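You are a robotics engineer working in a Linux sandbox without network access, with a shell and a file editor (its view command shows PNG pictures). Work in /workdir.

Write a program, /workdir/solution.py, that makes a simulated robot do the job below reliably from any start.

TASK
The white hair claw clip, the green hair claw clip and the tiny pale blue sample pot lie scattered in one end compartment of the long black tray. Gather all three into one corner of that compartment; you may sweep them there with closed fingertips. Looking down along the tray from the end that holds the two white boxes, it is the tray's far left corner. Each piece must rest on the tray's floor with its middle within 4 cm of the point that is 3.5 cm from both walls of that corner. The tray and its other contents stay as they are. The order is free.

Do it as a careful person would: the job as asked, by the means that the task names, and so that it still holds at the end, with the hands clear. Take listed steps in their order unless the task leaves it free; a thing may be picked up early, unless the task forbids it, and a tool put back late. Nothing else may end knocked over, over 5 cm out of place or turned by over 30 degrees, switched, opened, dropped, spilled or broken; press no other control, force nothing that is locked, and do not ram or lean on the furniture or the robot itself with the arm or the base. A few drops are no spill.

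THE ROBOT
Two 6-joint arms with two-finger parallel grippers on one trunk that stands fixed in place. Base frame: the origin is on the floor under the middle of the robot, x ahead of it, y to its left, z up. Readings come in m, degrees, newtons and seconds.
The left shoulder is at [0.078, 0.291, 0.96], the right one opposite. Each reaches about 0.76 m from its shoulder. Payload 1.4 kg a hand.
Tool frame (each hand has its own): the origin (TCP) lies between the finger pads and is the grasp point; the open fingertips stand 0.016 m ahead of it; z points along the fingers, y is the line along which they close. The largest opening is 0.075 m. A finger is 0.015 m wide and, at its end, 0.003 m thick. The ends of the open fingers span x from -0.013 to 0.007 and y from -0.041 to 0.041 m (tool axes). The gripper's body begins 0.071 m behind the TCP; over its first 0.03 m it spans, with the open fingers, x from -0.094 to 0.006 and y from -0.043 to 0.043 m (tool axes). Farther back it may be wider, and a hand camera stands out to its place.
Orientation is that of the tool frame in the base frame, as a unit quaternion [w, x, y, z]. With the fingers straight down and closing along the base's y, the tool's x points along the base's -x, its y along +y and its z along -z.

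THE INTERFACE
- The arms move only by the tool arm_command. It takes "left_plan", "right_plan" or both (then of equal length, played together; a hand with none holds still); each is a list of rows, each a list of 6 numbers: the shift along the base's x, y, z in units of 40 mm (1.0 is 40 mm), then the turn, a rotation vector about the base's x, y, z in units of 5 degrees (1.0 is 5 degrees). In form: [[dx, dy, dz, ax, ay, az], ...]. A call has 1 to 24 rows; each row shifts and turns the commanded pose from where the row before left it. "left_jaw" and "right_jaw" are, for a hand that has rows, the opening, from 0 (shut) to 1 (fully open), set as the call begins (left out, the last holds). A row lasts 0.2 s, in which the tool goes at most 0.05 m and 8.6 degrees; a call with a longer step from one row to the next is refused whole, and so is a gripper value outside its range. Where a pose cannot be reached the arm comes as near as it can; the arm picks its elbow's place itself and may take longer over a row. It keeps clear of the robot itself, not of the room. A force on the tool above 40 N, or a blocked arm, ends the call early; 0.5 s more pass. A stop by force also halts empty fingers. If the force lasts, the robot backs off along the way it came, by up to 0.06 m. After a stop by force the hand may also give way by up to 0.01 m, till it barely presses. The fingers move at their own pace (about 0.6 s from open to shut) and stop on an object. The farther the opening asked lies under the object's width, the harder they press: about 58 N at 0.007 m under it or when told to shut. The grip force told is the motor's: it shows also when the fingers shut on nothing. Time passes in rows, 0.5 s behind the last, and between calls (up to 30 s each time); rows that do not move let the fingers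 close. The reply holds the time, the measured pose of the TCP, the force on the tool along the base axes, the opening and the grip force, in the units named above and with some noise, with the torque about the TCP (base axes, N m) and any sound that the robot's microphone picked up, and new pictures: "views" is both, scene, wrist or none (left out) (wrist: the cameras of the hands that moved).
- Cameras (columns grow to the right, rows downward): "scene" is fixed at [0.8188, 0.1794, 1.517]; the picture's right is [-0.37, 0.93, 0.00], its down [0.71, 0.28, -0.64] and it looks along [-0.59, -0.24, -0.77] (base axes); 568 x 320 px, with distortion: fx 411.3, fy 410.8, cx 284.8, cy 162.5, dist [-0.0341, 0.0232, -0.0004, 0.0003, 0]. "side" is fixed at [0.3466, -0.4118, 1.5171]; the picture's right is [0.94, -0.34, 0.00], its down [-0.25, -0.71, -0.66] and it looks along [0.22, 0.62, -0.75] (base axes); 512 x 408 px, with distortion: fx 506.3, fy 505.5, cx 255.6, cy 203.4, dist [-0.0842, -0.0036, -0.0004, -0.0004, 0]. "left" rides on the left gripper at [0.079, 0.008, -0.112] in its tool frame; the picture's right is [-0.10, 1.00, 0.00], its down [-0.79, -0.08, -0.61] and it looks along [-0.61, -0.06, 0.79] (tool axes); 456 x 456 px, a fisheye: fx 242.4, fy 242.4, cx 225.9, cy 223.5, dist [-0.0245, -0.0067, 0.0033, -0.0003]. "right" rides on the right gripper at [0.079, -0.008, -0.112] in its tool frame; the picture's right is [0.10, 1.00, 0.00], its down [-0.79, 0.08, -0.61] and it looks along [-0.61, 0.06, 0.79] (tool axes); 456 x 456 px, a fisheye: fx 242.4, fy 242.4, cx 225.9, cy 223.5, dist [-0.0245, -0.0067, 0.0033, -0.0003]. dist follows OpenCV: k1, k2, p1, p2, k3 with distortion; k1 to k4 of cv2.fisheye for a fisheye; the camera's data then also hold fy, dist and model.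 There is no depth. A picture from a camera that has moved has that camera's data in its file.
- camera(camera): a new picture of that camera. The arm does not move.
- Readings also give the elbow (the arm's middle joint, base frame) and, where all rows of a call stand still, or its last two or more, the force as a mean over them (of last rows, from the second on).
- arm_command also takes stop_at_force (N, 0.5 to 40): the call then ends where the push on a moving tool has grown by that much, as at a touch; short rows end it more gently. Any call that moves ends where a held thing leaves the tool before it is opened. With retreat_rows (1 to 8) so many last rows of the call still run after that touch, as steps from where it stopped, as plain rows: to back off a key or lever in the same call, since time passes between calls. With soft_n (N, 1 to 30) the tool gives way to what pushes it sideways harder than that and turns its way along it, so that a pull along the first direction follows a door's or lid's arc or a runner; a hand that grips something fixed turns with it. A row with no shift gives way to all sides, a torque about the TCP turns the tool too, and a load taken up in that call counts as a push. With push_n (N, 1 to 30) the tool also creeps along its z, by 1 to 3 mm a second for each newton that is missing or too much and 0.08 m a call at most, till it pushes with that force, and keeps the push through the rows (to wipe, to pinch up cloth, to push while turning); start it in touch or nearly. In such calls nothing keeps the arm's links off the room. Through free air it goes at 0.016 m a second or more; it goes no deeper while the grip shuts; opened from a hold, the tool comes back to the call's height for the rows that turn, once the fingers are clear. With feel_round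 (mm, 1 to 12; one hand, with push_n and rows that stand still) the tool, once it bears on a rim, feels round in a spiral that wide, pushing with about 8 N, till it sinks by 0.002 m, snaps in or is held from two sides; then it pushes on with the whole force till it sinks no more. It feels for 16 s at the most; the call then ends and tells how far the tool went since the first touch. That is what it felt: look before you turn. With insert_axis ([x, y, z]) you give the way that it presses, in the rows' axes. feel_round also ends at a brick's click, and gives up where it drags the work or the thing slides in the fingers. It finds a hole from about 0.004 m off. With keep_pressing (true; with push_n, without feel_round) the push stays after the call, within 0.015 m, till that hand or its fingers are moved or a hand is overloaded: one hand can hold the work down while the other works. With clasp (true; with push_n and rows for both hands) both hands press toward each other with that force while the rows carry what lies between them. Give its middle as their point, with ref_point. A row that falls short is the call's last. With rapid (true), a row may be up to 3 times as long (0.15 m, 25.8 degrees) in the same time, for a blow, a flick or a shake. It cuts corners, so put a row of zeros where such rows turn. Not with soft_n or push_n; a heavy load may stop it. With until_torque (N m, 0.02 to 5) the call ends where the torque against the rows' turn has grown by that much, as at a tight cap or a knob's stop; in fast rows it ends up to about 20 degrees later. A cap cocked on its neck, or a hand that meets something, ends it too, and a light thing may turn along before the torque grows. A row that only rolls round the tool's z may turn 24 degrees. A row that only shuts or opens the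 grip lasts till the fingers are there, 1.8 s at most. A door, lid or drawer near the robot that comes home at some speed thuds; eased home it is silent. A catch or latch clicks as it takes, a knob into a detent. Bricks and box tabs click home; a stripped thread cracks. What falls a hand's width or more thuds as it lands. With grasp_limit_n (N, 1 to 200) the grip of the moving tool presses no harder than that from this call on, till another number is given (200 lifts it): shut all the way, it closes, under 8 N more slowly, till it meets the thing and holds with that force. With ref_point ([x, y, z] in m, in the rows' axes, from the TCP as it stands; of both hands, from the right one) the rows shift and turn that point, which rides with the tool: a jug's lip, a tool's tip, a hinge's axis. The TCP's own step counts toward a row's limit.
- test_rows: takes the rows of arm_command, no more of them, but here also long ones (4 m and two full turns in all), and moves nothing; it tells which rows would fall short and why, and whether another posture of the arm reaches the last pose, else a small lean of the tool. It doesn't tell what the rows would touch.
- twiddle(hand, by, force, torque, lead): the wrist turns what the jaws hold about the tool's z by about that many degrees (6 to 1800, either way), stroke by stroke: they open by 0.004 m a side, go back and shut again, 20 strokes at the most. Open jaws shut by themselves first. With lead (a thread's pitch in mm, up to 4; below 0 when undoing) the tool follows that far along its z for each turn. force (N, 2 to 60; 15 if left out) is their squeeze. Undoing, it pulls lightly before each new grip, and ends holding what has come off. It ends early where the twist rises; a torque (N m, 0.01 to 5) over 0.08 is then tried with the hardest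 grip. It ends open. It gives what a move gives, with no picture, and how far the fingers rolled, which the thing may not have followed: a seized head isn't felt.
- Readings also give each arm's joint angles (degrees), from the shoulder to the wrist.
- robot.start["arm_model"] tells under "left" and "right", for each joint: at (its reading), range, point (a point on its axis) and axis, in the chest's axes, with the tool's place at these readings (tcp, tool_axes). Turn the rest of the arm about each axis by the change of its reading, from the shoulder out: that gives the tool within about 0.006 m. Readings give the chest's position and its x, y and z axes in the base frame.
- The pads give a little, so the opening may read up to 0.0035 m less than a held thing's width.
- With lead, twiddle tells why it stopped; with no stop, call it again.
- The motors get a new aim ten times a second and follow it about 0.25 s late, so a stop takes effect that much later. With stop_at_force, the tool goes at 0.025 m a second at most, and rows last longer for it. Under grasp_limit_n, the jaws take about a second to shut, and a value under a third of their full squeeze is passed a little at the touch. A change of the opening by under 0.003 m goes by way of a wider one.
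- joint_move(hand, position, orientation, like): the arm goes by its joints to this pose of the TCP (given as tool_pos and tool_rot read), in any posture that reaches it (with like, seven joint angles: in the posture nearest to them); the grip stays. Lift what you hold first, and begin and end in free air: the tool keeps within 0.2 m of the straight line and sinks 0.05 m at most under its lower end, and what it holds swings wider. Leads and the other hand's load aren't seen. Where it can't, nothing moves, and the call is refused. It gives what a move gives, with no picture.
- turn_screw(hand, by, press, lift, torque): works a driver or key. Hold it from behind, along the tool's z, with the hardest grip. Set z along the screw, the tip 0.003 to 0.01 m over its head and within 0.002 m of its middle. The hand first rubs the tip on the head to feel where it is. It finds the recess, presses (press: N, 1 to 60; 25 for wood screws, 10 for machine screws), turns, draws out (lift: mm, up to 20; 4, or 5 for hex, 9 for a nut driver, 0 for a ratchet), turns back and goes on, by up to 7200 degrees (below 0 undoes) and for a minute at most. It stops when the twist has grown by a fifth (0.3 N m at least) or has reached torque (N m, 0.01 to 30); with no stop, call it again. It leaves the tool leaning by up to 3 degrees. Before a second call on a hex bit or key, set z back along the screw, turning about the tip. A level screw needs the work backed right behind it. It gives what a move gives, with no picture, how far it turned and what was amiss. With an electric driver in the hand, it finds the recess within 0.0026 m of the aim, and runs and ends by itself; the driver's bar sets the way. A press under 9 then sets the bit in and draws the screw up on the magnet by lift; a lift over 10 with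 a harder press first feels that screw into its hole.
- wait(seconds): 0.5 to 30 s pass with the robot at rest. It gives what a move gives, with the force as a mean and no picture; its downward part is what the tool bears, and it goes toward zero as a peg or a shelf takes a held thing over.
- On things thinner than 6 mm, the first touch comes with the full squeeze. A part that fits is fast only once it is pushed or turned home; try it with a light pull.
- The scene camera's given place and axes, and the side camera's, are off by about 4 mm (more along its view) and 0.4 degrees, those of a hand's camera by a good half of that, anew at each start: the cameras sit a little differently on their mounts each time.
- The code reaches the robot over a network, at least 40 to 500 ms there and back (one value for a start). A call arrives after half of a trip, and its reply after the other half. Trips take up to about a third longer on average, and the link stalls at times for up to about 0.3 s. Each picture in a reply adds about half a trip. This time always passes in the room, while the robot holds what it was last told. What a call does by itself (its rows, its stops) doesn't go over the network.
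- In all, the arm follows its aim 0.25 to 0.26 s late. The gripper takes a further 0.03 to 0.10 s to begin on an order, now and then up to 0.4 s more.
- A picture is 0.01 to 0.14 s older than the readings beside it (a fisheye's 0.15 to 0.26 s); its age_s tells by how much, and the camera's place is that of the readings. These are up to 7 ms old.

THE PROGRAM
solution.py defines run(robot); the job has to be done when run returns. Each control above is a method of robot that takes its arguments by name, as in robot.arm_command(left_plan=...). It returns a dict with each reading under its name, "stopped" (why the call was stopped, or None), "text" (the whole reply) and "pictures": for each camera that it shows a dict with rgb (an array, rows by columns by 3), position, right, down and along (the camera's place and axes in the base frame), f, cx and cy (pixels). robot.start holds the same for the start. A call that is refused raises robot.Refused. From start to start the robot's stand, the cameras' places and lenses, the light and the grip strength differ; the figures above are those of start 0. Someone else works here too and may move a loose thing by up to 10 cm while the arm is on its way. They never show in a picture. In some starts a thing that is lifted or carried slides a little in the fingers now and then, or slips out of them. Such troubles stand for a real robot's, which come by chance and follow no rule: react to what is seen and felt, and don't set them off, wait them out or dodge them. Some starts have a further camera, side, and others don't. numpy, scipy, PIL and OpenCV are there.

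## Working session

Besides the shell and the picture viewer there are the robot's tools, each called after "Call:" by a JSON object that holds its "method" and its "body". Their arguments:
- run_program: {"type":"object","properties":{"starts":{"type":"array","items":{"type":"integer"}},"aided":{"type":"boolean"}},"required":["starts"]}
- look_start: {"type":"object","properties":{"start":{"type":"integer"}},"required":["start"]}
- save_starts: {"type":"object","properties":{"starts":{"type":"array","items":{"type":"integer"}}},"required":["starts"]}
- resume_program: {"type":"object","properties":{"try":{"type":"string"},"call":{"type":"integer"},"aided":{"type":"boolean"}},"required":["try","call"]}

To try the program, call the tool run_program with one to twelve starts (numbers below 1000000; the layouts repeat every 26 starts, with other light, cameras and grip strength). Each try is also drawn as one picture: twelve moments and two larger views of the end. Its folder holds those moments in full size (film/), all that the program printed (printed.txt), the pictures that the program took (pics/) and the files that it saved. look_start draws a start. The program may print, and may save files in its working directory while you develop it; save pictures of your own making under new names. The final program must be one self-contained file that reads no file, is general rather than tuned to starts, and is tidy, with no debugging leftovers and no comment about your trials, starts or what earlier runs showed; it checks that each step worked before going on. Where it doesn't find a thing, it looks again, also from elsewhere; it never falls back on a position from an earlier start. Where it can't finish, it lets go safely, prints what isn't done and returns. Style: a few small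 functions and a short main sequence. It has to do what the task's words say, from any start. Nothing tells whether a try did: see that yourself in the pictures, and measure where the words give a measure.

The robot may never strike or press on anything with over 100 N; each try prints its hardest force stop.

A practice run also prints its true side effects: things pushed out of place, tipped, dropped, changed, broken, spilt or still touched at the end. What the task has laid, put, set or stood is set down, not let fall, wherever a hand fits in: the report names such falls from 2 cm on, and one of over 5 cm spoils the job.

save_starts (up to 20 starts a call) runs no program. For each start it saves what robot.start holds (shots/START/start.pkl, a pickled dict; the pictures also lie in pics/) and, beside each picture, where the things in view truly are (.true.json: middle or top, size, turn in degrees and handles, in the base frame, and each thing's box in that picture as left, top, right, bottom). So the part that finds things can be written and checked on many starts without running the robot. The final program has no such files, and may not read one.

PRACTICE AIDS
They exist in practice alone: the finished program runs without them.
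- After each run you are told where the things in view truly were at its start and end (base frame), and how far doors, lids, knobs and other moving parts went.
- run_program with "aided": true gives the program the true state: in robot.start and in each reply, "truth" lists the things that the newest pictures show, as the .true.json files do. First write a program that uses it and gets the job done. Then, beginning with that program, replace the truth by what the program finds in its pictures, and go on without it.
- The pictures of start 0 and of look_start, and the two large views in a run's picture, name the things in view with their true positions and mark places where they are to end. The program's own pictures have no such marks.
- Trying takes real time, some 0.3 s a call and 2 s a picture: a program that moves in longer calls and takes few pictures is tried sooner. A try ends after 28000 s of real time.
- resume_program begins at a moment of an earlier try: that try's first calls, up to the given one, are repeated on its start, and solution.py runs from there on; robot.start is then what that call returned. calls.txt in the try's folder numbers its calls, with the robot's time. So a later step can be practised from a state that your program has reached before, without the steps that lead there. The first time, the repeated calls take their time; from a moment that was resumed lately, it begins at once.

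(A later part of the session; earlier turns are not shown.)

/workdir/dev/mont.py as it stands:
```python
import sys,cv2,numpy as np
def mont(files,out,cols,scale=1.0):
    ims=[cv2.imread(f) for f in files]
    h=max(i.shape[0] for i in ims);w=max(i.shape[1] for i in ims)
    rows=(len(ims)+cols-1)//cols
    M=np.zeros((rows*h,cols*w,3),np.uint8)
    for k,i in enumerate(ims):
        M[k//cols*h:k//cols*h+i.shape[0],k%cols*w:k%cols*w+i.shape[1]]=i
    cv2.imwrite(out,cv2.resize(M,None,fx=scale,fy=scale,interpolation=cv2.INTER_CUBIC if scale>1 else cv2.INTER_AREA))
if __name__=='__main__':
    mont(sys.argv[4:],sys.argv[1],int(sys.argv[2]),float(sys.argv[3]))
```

View /workdir/pics/z.png

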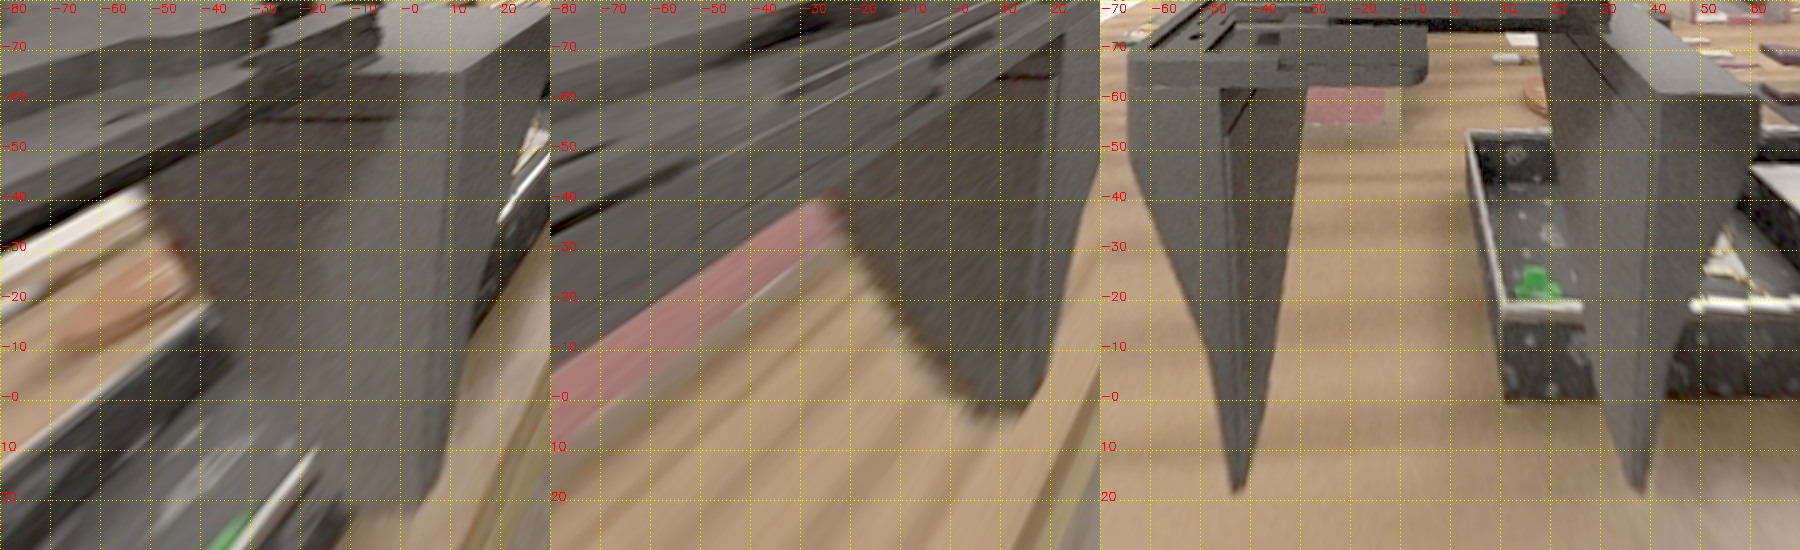

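```bash
cd /workdir; cat > solution.py <<'E'
import numpy as np, os
from scipy.spatial.transform import Rotation as Rot
DOWN=np.diag([-1.,1,-1])
def ori(yaw,tx=0,ty=0):
    return Rot.from_rotvec([ty,-tx,0],degrees=True).as_matrix()@Rot.from_euler('Z',yaw,degrees=True).as_matrix()@DOWN
class Arm:
    def __init__(s,robot,hand):
        s.r=robot;s.h=hand;s.read(robot.start);s.cp=s.p.copy();s.cR=s.R.copy()
    def read(s,d):
        s.d=d;s.p=np.array(d[s.h+'_tool_pos']);s.R=Rot.from_quat(d[s.h+'_tool_rot'],scalar_first=True).as_matrix()
    def go(s,p,R,step=0.03,rest=0,**kw):
        dp=np.array(p)-s.cp;dr=Rot.from_matrix(R@s.cR.T).as_rotvec(degrees=True)
        n=int(max(1,np.ceil(np.linalg.norm(dp)/step),np.ceil(np.linalg.norm(dr)/8)))
        rows=[list(np.r_[dp/0.04,dr/5]/n)]*n+[[0]*6]*rest
        if 'jaw' in kw: kw[s.h+'_jaw']=kw.pop('jaw')
        d=s.r.arm_command(**{s.h+'_plan':rows},**kw);s.read(d);s.cp=np.array(p,float);s.cR=R
        print('t',d['t'],'cmd',s.cp.round(4),'err mm',((s.p-s.cp)*1000).round(1),'rot',Rot.from_matrix(s.R@R.T).as_rotvec(degrees=True).round(1),'F',d[s.h+'_contact_force'],d[s.h+'_joint angles'],d['stopped'])
        return d
def run(robot):
    print(os.getcwd())
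    T=np.array([t for t in robot.start['truth'] if t['name']=='lift-out tray'][0]['centre']);T[2]=0.803
    a=Arm(robot,'right')
    d=a.go(T+[-0.08,-0.12,0.17],ori(90),views='both')
    print(d['text'])
    a.go(T+[0.0,-0.06,0.11],ori(90,10),views='both')
    a.go(a.cp,a.cR,rest=3)
    a.go(a.cp,a.cR,rest=3,jaw=0,views='wrist')
    a.go(T+[-0.055,-0.145,0.085],ori(90,-5),views='both')
    for k in range(5): a.go(a.cp+[0.002,0,0],a.cR)
    a.go(a.cp,a.cR,views='wrist')
    for k in range(5): a.go(a.cp+[-0.002,0,0],a.cR)
    a.go(a.cp,a.cR,views='wrist')
    for k in range(5): a.go(a.cp+[0,0.002,0],a.cR)
    a.go(a.cp,a.cR,views='wrist')
    for k in range(5): a.go(a.cp+[0,-0.002,0],a.cR)
    a.go(a.cp,a.cR,views='wrist')
    for k in range(5): a.go(a.cp+[0,0,0.002],a.cR)
    a.go(a.cp,a.cR,views='wrist')
    for k in range(5): a.go(a.cp+[0,0,-0.002],a.cR)
    a.go(a.cp,a.cR,views='wrist')
    for k in range(4): a.go(a.cp+[0.02,0,0],a.cR,step=0.005,views='wrist')
    a.go(T+[0,-0.075,0.09],ori(10,10,8),views='both')
    d=a.go(T+[-0.1,-0.12,0.17],ori(10))
    print(d['text'])
E
```

```text
(no output)
```

Call:
{"method": "run_program", "body": {"starts": [1], "aided": true}}

```text
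start 1: the program ran to its end; ended at 55 s after 47 calls; force stops 0; side effects: none; picture: runs/003_start1/film.png
truly, at the start (base frame, m): lift-out tray lash compartment top [0.5, -0.069, 0.803], turned -90.0 degrees; hair claw clip middle [0.459, -0.095, 0.816], turned -90.0 degrees; hair claw clip middle [0.453, -0.049, 0.815], turned -90.0 degrees; hair claw jaw middle [0.47, -0.095, 0.813], turned to -0.0 degrees (shut 0.0, open 50.0); hoop earring middle [0.463, 0.045, 0.805], turned -80.0 degrees; hair claw jaw middle [0.463, -0.049, 0.812], turned to -0.0 degrees (shut 0.0, open 50.0); blotting sheet box middle [0.466, 0.169, 0.814], turned -91.0 degrees; lift-out tray middle [0.5, 0.05, 0.826], turned -90.0 degrees; sample pot lid middle [0.5, -0.039, 0.814], turned -90.0 degrees; earring card middle [0.528, 0.05, 0.803], turned -76.0 degrees; hoop earring middle [0.531, 0.054, 0.805], turned 180.0 degrees; nail gem box middle [0.534, 0.169, 0.814], turned -89.0 degrees
truly, at the end (base frame, m): lift-out tray lash compartment top [0.5, -0.069, 0.803], turned -90.0 degrees; hair claw clip middle [0.459, -0.095, 0.816], turned -90.0 degrees; hair claw clip middle [0.453, -0.049, 0.815], turned -90.0 degrees; hair claw jaw middle [0.463, -0.049, 0.812], turned to -0.0 degrees (shut 0.0, open 50.0); hair claw jaw middle [0.47, -0.095, 0.813], turned to -0.0 degrees (shut 0.0, open 50.0); sample pot lid middle [0.5, -0.039, 0.814], turned -90.0 degrees; hoop earring middle [0.463, 0.045, 0.805], turned -80.0 degrees; lift-out tray middle [0.5, 0.05, 0.826], turned -90.0 degrees; earring card middle [0.528, 0.05, 0.803], turned -76.0 degrees; hoop earring middle [0.531, 0.054, 0.805], turned 180.0 degrees; blotting sheet box middle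 [0.466, 0.169, 0.814], turned -91.0 degrees; nail gem box middle [0.534, 0.169, 0.814], turned -89.0 degrees; bronzer compact lid middle [0.69, 0.0, 0.813], turned to -0.0 degrees (shut 0.0, open 120.0); bronzer compact middle [0.69, 0.0, 0.804], turned -90.0 degrees; rinsing bowl middle [0.69, 0.14, 0.828], turned -90.0 degrees
truly, parts that move: hair claw jaw turns from 0 (shut) to 50 (open) degrees: -0 at the start, -0 to -0 on the way, -0 at the end; hair claw jaw turns from 0 (shut) to 50 (open) degrees: -0 at the start, -0 to -0 on the way, -0 at the end; bronzer compact lid turns from 0 (shut) to 120 (open) degrees: -0 at the start, -0 to -0 on the way, -0 at the end
0.7] [31.1, 45.6, 0.0, 61.2, 77.9, 87.6, -47.7] None
t 40.2 cmd [ 0.445 -0.095  0.894] err mm [-19.3 -14.4  -0.9] rot [ -1.3   0.  -11.2] F [0.8, 0.0, -0.8] [31.1, 45.6, 0.0, 61.2, 77.8, 87.6, -47.7] None
t 41.1 cmd [ 0.445 -0.095  0.892] err mm [-19.6 -14.5  -0.3] rot [ -1.3   0.  -11.2] F [5.7, 3.3, 1.3] [31.1, 45.6, 0.0, 61.6, 77.4, 87.6, -47.7] None
t 42.1 cmd [ 0.445 -0.095  0.89 ] err mm [-19.2 -14.4  -0.8] rot [ -1.3   0.  -11.2] F [5.5, 4.0, 0.9] [31.1, 45.6, 0.0, 62.1, 76.8, 87.6, -47.7] None
t 43.0 cmd [ 0.445 -0.095  0.888] err mm [-19.1 -14.1  -0.4] rot [ -1.2  -0.  -11.2] F [4.5, 2.7, 0.2] [31.1, 45.6, 0.0, 62.5, 76.4, 87.6, -47.7] None
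t 43.9 cmd [ 0.445 -0.095  0.888] err mm [-19.2 -14.2  -0.2] rot [ -1.2  -0.  -11.3] F [4.2, 3.2, -0.2] [31.1, 45.5, 0.0, 62.5, 76.4, 87.6, -47.7] None
t 45.7 cmd [ 0.465 -0.095  0.888] err mm [-19.5 -13.    5.1] rot [ -0.6  -0.8 -11.2] F [-7.4, -2.8, -1.5] [30.0, 49.6, 0.0, 53.9, 80.0, 87.6, -48.9] None
t 47.5 cmd [ 0.485 -0.095  0.888] err mm [-19.7 -12.8   5.5] rot [ -0.6  -0.7 -11.4] F [-11.1, -6.1, -2.7] [28.8, 56.4, 0.0, 41.3, 85.8, 87.7, -50.0] None
t 48.8 cmd [ 0.505 -0.095  0.888] err mm [-34.3 -12.9   6.5] rot [ -0.5  -0.9 -11.3] F [-5.0, -2.6, -1.4] [28.5, 58.9, 0.0, 36.4, 88.2, 87.7, -50.3] None
t 50.0 cmd [ 0.525 -0.095  0.888] err mm [-51.6 -13.1   4. ] rot [ -0.2  -1.2 -11.3] F [-3.8, -0.3, -0.3] [28.3, 59.0, 0.0, 36.5, 87.5, 87.7, -50.5] None
t 53.1 cmd [ 0.5   -0.025  0.893] err mm [-51.3 -16.2  -3.8] rot [  1.2   1.6 -10.9] F [10.9, 4.5, 1.0] [30.4, 43.3, 0.0, 65.1, 59.4, 88.8, 31.7] None
t 55.0 cmd [ 0.4   -0.07   0.973] err mm [-49.1 -13.3  -1.3] rot [ -0.4  -0.4 -11.3] F [8.9, 4.4, 2.2] [33.1, 28.7, 0.0, 70.3, 80.9, 90.7, 34.2] None
t: 55.0
left_tool_pos: [0.2598, 0.0795, 1.0088]
left_tool_rot: [-0.002, 0.003, 1.0, -0.005]
left_contact_force: [-0.7, 0.1, -0.9]
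left_moment: [0.0, -0.01, 0.01]
left_opening: 0.0751
left_grasp_force: 0.1
left_joint angles: [41.9, 12.6, 0.0, 84.1, 83.0, 89.4, 41.6]
left_elbow: [0.118, 0.2478, 1.2181]
right_tool_pos: [0.3509, -0.0833, 0.9717]
right_tool_rot: [0.003, 0.011, 1.0, -0.004]
right_contact_force: [8.9, 4.4, 2.2]
right_moment: [0.06, -0.02, 0.06]
right_opening: 0.0
right_grasp_force: 39.7
right_joint angles: [33.1, 28.7, 0.0, 70.3, 80.9, 90.7, 34.2]
right_elbow: [0.1831, -0.2199, 1.1922]
right joints allow a turn about the tool's z of: [80.0, -50.0]
chest position: [0.0001, -0.0002, 0.9599]
chest axes: [[1.0, 0.0, 0.0], [0.0, 1.0, 0.0], [0.0, 0.0, 1.0]]
```

```bash
cd /workdir; ls -R runs/003_start1 | head -80; cat runs/003_start1/printed.txt | head -60; head -8 runs/003_start1/calls.txt
```

```text
runs/003_start1:
calls.txt
film
film.png
pics
printed.txt
solution.py

runs/003_start1/film:
00_0s.png
01_3s.png
02_5s.png
03_10s.png
04_16s.png
05_21s.png
06_33s.png
07_38s.png
08_44s.png
09_50s.png
10_53s.png
11_55s.png

runs/003_start1/pics:
000_left.json
000_left.png
000_right.json
000_right.png
000_scene.json
000_scene.png
000_side.json
000_side.png
001_right.json
001_right.png
001_scene.json
001_scene.png
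002_right.json
002_right.png
002_scene.json
002_scene.png
004_right.json
004_right.png
005_right.json
005_right.png
005_scene.json
005_scene.png
011_right.json
011_right.png
018_right.json
018_right.png
025_right.json
025_right.png
032_right.json
032_right.png
039_right.json
039_right.png
046_right.json
046_right.png
048_right.json
048_right.png
049_right.json
049_right.png
050_right.json
050_right.png
051_right.json
051_right.png
053_right.json
053_right.png
053_scene.json
053_scene.png
/workdir/runs/003_start1
t 2.9 cmd [ 0.42  -0.07   0.973] err mm [-19.6 -15.2   4.6] rot [  0.5  -0.2 -11.6] F [-4.4, -4.8, -2.5] [36.3, 38.8, 0.0, 52.8, 87.9, 89.7, -42.1] None
t: 2.9
left_tool_pos: [0.2598, 0.0796, 1.0087]
left_tool_rot: [-0.002, 0.002, 1.0, -0.005]
left_contact_force: [-0.5, -0.7, 0.3]
left_moment: [0.0, -0.02, -0.03]
left_opening: 0.0751
left_grasp_force: 0.0
left_joint angles: [41.9, 12.6, 0.0, 84.1, 83.0, 89.4, 41.6]
left_elbow: [0.118, 0.2478, 1.2181]
right_tool_pos: [0.4004, -0.0852, 0.9776]
right_tool_rot: [0.004, -0.632, 0.775, 0.002]
right_contact_force: [-4.4, -4.8, -2.5]
right_moment: [0.06, 0.0, 0.02]
right_opening: 0.0751
right_grasp_force: 0.1
right_joint angles: [36.3, 38.8, 0.0, 52.8, 87.9, 89.7, -42.1]
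right_elbow: [0.2092, -0.1901, 1.166]
right hand out of reach, approached as far as the arm can: row 11 (row 11: joint 4 at its end (1 is at the shoulder); short by 0.009 m and 4.0 degrees)
right joints allow a turn about the tool's z of: [0.0, -70.0]
chest position: [0.0001, -0.0002, 0.9599]
chest axes: [[1.0, 0.0, 0.0], [0.0, 1.0, 0.0], [0.0, 0.0, 1.0]]
t 4.7 cmd [ 0.5   -0.01   0.913] err mm [-18.  -14.9  10. ] rot [  3.3  -1.2 -11. ] F [-2.4, -3.4, 0.7] [38.3, 65.1, 0.0, 17.6, 87.7, 96.0, -40.9] None
t 6.5 cmd [ 0.5   -0.01   0.913] err mm [-17.8 -14.6  10.2] rot [  3.4  -1.1 -11. ] F [-1.1, -0.7, 1.0] [38.3, 65.2, 0.0, 17.5, 87.6, 95.9, -40.9] None
t 8.4 cmd [ 0.5   -0.01   0.913] err mm [-18.6 -14.8   7.2] rot [  3.1  -0.9 -10.9] F [-1.3, -3.3, -0.1] [38.4, 65.3, 0.0, 17.9, 87.5, 96.0, -40.9] None
t 10.0 cmd [ 0.445 -0.095  0.888] err mm [-20.8 -14.3  -3.9] rot [ -1.4   0.3 -11. ] F [6.8, 5.1, -0.8] [31.2, 45.6, 0.0, 63.2, 76.0, 87.6, -47.8] None
t 11.1 cmd [ 0.447 -0.095  0.888] err mm [-21.4 -14.4  -2.7] rot [ -1.4   0.1 -11. ] F [-2.3, -0.4, -1.6] [31.1, 45.7, 0.0, 62.8, 76.1, 87.6, -47.9] None
t 12.1 cmd [ 0.449 -0.095  0.888] err mm [-19.7 -14.    1.4] rot [ -1.   -0.4 -11. ] F [-9.5, -4.2, -2.1] [30.9, 45.8, 0.0, 61.6, 76.6, 87.7, -48.1] None
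t 13.0 cmd [ 0.451 -0.095  0.888] err mm [-19.4 -12.9   4.2] rot [ -0.7  -0.8 -11. ] F [-10.0, -4.3, -2.0] [30.8, 45.9, 0.0, 60.7, 76.9, 87.6, -48.2] None
t 13.9 cmd [ 0.453 -0.095  0.888] err mm [-19.4 -13.3   5.5] rot [ -0.5  -0.9 -11.1] F [-5.9, -3.0, -1.1] [30.7, 46.1, 0.0, 60.0, 77.2, 87.6, -48.3] None
t 14.8 cmd [ 0.455 -0.095  0.888] err mm [-19.3 -13.6   5.4] rot [ -0.6  -0.8 -11.1] F [-6.9, -4.0, -2.3] [30.5, 46.7, 0.0, 58.9, 77.8, 87.6, -48.4] None
t 15.7 cmd [ 0.455 -0.095  0.888] err mm [-19.2 -13.6   5.4] rot [ -0.6  -0.8 -11.1] F [-4.9, -3.0, -0.8] [30.5, 46.7, 0.0, 58.9, 77.7, 87.6, -48.4] None
t 16.8 cmd [ 0.453 -0.095  0.888] err mm [-17.2 -13.5   5.4] rot [ -0.5  -0.9 -11.1] F [-1.7, -0.9, 0.0] [30.6, 46.7, 0.0, 58.9, 77.7, 87.6, -48.4] None
t 17.7 cmd [ 0.451 -0.095  0.888] err mm [-17.3 -14.4   3. ] rot [ -0.7  -0.5 -11. ] F [1.9, 2.1, 0.7] [30.6, 46.6, 0.0, 59.7, 77.4, 87.6, -48.4] None
t 18.6 cmd [ 0.449 -0.095  0.888] err mm [-18.2 -15.3  -0.2] rot [ -1.2  -0.  -11. ] F [3.5, 2.2, 0.6] [30.7, 46.6, 0.0, 60.7, 77.2, 87.6, -48.4] None
t 19.5 cmd [ 0.447 -0.095  0.888] err mm [-18.3 -16.2  -1.9] rot [ -1.3   0.  -10.9] F [5.6, 3.7, 0.6] [30.7, 46.2, 0.0, 61.7, 76.7, 87.6, -48.4] None
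t 20.4 cmd [ 0.445 -0.095  0.888] err mm [-17.8 -16.1  -1.5] rot [ -1.3   0.  -10.9] F [8.9, 4.2, 0.5] [30.8, 45.8, 0.0, 62.4, 76.5, 87.6, -48.4] None
t 21.4 cmd [ 0.445 -0.095  0.888] err mm [-18.1 -16.3  -2. ] rot [ -1.3   0.  -10.9] F [5.3, 3.4, 0.2] [30.8, 45.7, 0.0, 62.6, 76.3, 87.6, -48.4] None
t 22.4 cmd [ 0.445 -0.093  0.888] err mm [-18.5 -18.2  -2.2] rot [ -1.4   0.3 -11. ] F [-0.4, -0.7, -1.9] [30.9, 45.7, 0.0, 62.6, 76.4, 87.6, -48.2] None
t 23.3 cmd [ 0.445 -0.091  0.888] err mm [-18.4 -17.8  -0.8] rot [ -1.2  -0.  -11. ] F [-1.7, -2.1, -1.8] [31.1, 45.7, 0.0, 62.2, 76.5, 87.6, -47.9] None
t 24.3 cmd [ 0.445 -0.089  0.888] err mm [-17.6 -18.2   0.2] rot [ -1.   -0.2 -11. ] F [-1.2, -0.5, -0.7] [31.2, 45.8, 0.0, 61.9, 76.4, 87.6, -47.8] None
t 25.2 cmd [ 0.445 -0.087  0.888] err mm [-18.  -17.5   1.5] rot [ -0.9  -0.5 -11. ] F [-3.0, -2.7, -2.5] [31.5, 45.8, 0.0, 61.5, 76.5, 87.6, -47.5] None
t 26.1 cmd [ 0.445 -0.085  0.888] err mm [-16.4 -17.1   4.7] rot [ -0.6  -0.8 -11. ] F [-4.0, -2.9, -0.4] [31.7, 45.8, 0.0, 60.6, 76.9, 87.6, -47.3] None
t 27.0 cmd [ 0.445 -0.085  0.888] err mm [-16.4 -17.    4.7] rot [ -0.5  -0.9 -10.9] F [-3.5, -4.5, -0.6] [31.7, 45.8, 0.0, 60.6, 76.9, 87.6, -47.3] None
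t 28.1 cmd [ 0.445 -0.087  0.888] err mm [-15.9 -15.1   4.8] rot [ -0.5  -0.9 -10.9] F [3.0, 2.1, 0.9] [31.7, 45.8, 0.0, 60.7, 76.7, 87.6, -47.4] None
t 29.0 cmd [ 0.445 -0.089  0.888] err mm [-16.2 -14.2   4.1] rot [ -0.6  -0.8 -11.1] F [1.4, 1.3, 1.4] [31.6, 45.8, 0.0, 60.9, 76.7, 87.6, -47.4] None
t 29.9 cmd [ 0.445 -0.091  0.888] err mm [-18.  -14.4   2.1] rot [ -1.   -0.4 -11.2] F [-0.2, -0.3, -0.5] [31.5, 45.8, 0.0, 61.5, 76.7, 87.6, -47.4] None
t 30.8 cmd [ 0.445 -0.093  0.888] err mm [-18.5 -13.2   0.8] rot [ -1.   -0.3 -11.2] F [4.1, 2.2, 1.9] [31.4, 45.7, 0.0, 61.8, 76.6, 87.6, -47.5] None
t 31.7 cmd [ 0.445 -0.095  0.888] err mm [-19.1 -13.5  -1.5] rot [ -1.2  -0.  -11.2] F [9.2, 5.3, 1.1] [31.2, 45.7, 0.0, 62.5, 76.2, 87.6, -47.7] None
t 32.6 cmd [ 0.445 -0.095  0.888] err mm [-19.2 -13.8  -1.8] rot [ -1.3   0.  -11.2] F [4.5, 3.2, 0.3] [31.1, 45.7, 0.0, 62.5, 76.3, 87.6, -47.7] None
t 33.7 cmd [ 0.445 -0.095  0.89 ] err mm [-19.5 -13.9  -3.5] rot [ -1.2   0.1 -11.2] F [2.7, 2.6, -1.2] [31.1, 45.7, 0.0, 62.5, 76.4, 87.6, -47.7] None
t 34.6 cmd [ 0.445 -0.095  0.892] err mm [-20.6 -14.8  -4.9] rot [ -1.5   0.4 -11.1] F [0.2, 0.7, -2.2] [31.1, 45.7, 0.0, 62.5, 76.7, 87.6, -47.7] None
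t 35.5 cmd [ 0.445 -0.095  0.894] err mm [-21.  -14.9  -5.2] rot [ -1.5   0.5 -11.2] F [-0.6, 0.1, -2.1] [31.1, 45.7, 0.0, 62.1, 77.2, 87.6, -47.7] None
t 36.5 cmd [ 0.445 -0.095  0.896] err mm [-21.  -15.1  -5.7] rot [ -1.5   0.5 -11.2] F [0.7, -0.2, -1.6] [31.1, 45.7, 0.0, 61.8, 77.6, 87.6, -47.7] None
t 37.4 cmd [ 0.445 -0.095  0.898] err mm [-20.5 -14.6  -5. ] rot [ -1.5   0.4 -11.2] F [0.6, 0.7, -2.2] [31.2, 45.7, 0.0, 61.1, 78.1, 87.6, -47.7] None
t 38.3 cmd [ 0.445 -0.095  0.898] err mm [-20.4 -14.6  -5. ] rot [ -1.5   0.4 -11.2] F [0.2, 0.3, -2.3] [31.1, 45.7, 0.0, 61.1, 78.1, 87.6, -47.7] None
t 39.3 cmd [ 0.445 -0.095  0.896] err mm [-20.  -14.4  -2.6] rot [ -1.5   0.2 -11.1] F [4.8, 2.3, 0.7] [31.1, 45.6, 0.0, 61.2, 77.9, 87.6, -47.7] None
t 40.2 cmd [ 0.445 -0.095  0.894] err mm [-19.3 -14.4  -0.9] rot [ -1.3   0.  -11.2] F [0.8, 0.0, -0.8] [31.1, 45.6, 0.0, 61.2, 77.8, 87.6, -47.7] None
t 41.1 cmd [ 0.445 -0.095  0.892] err mm [-19.6 -14.5  -0.3] rot [ -1.3   0.  -11.2] F [5.7, 3.3, 1.3] [31.1, 45.6, 0.0, 61.6, 77.4, 87.6, -47.7] None
1 2.9 s arm_command
2 4.7 s arm_command
3 6.5 s arm_command
4 8.4 s arm_command
5 10.0 s arm_command
6 11.1 s arm_command
7 12.1 s arm_command
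8 13.0 s arm_command
```

View /workdir/runs/003_start1/film.png

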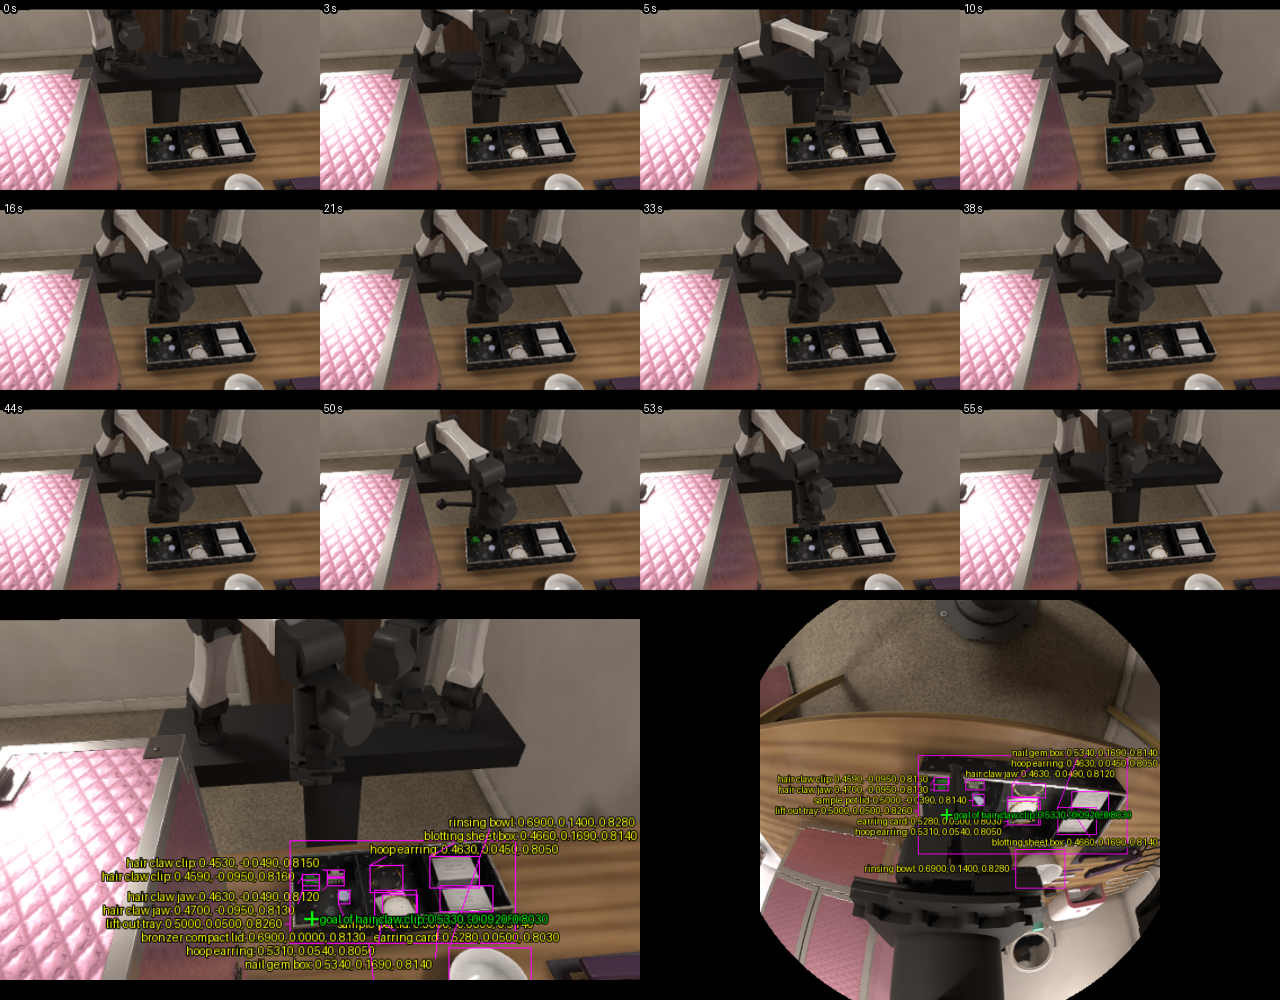

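```bash
cd /workdir; python3 dev/mont.py pics/z.png 2 1.7 runs/003_start1/pics/{002,004,005,053}_right.png
```

```text
(no output)
```

View /workdir/pics/z.png

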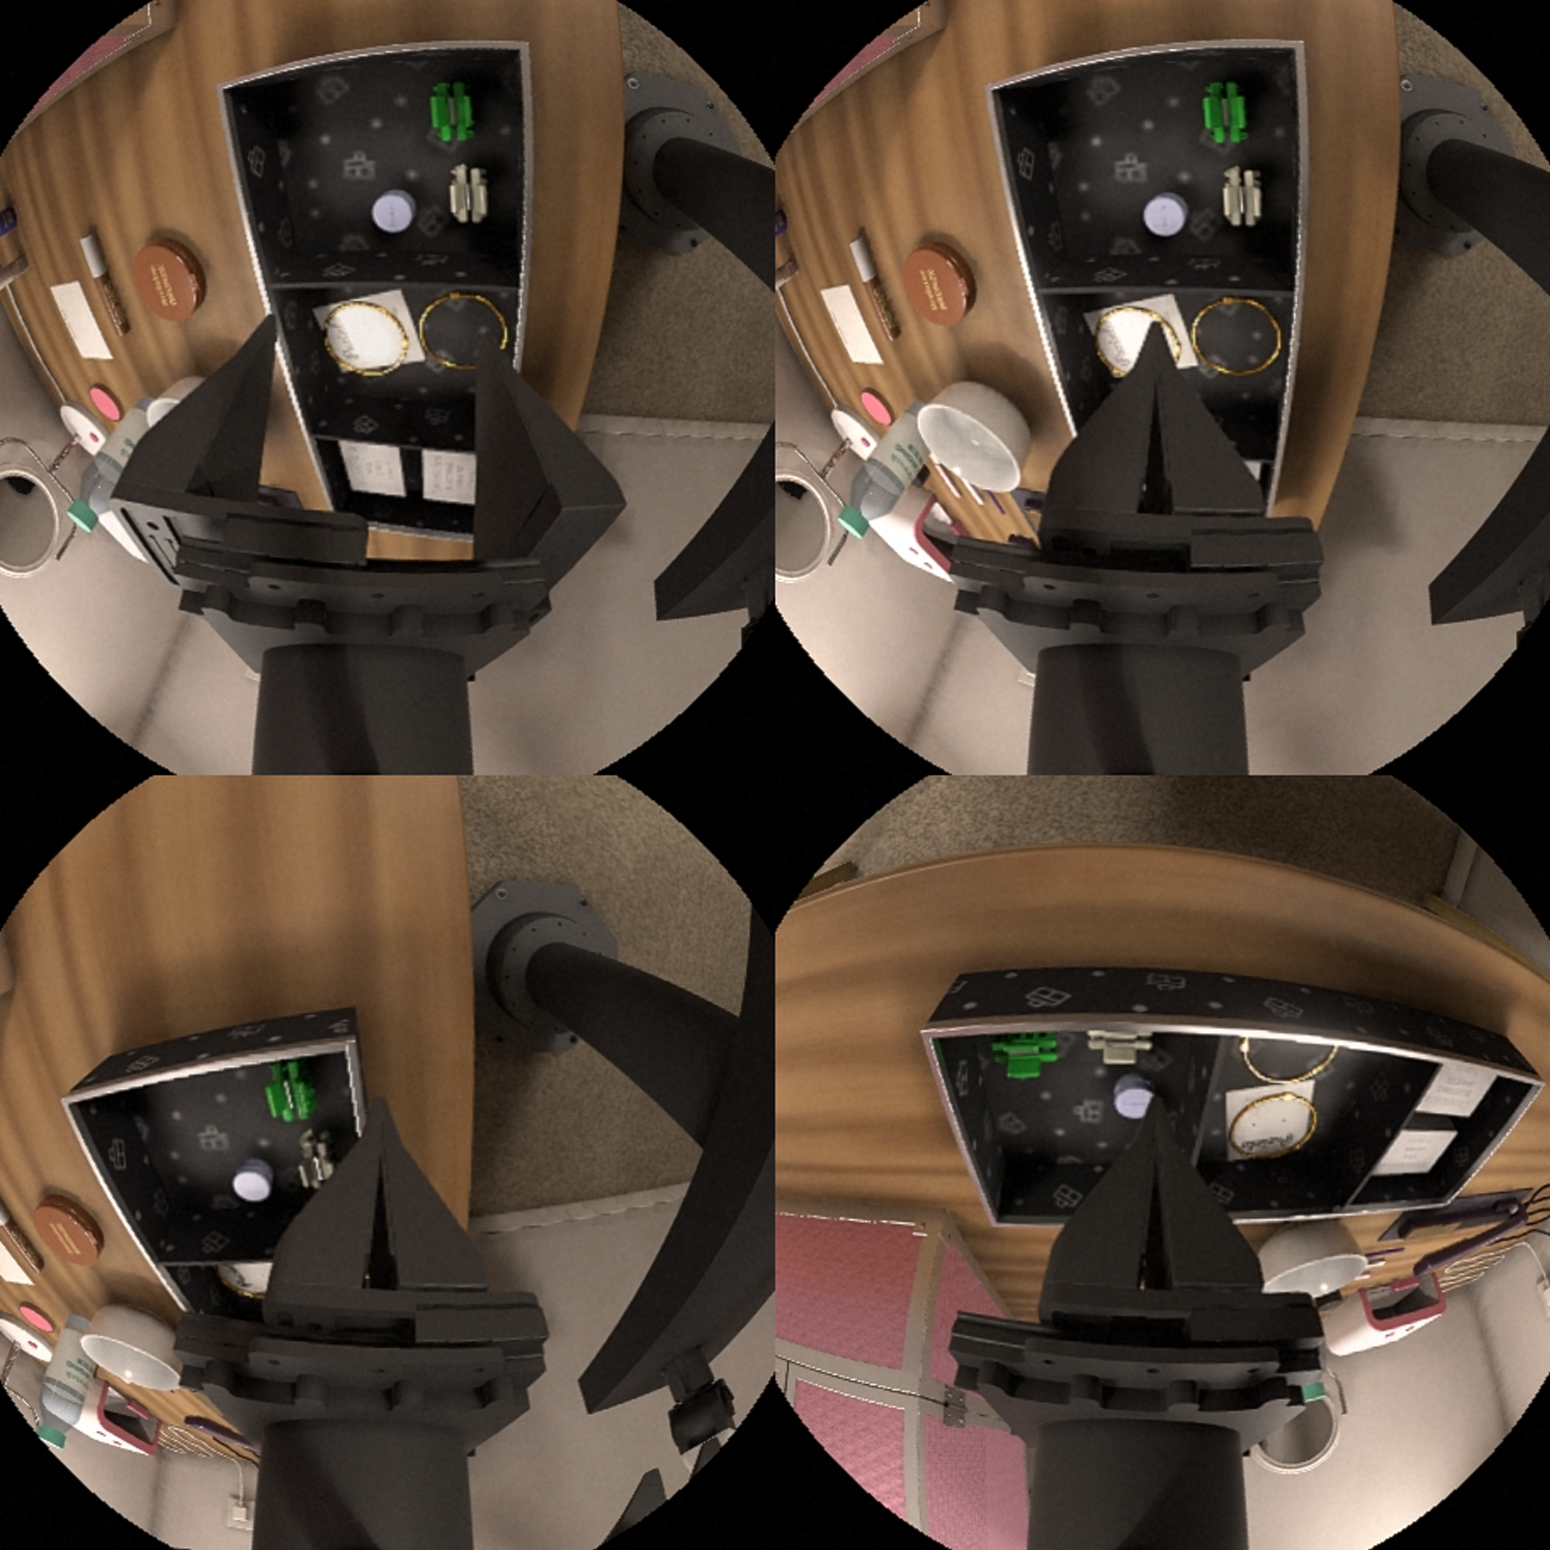

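```bash
cd /workdir; python3 - <<'E'
import cv2,numpy as np
def z(f,x0,y0,x1,y1,s,g=0.6):
    i=cv2.imread(f)[y0:y1,x0:x1]
    i=(255*(i/255.)**g).astype(np.uint8)
    return cv2.resize(i,None,fx=s,fy=s,interpolation=cv2.INTER_CUBIC)
a=z('runs/003_start1/pics/004_right.png',120,10,320,190,4)
b=z('runs/003_start1/pics/005_right.png',30,125,230,305,4)
c=z('runs/003_start1/pics/053_right.png',56,100,456,280,4)
cv2.imwrite('pics/z.png',np.vstack([np.hstack([a,b]),c]))
E
```

```text
(no output)
```

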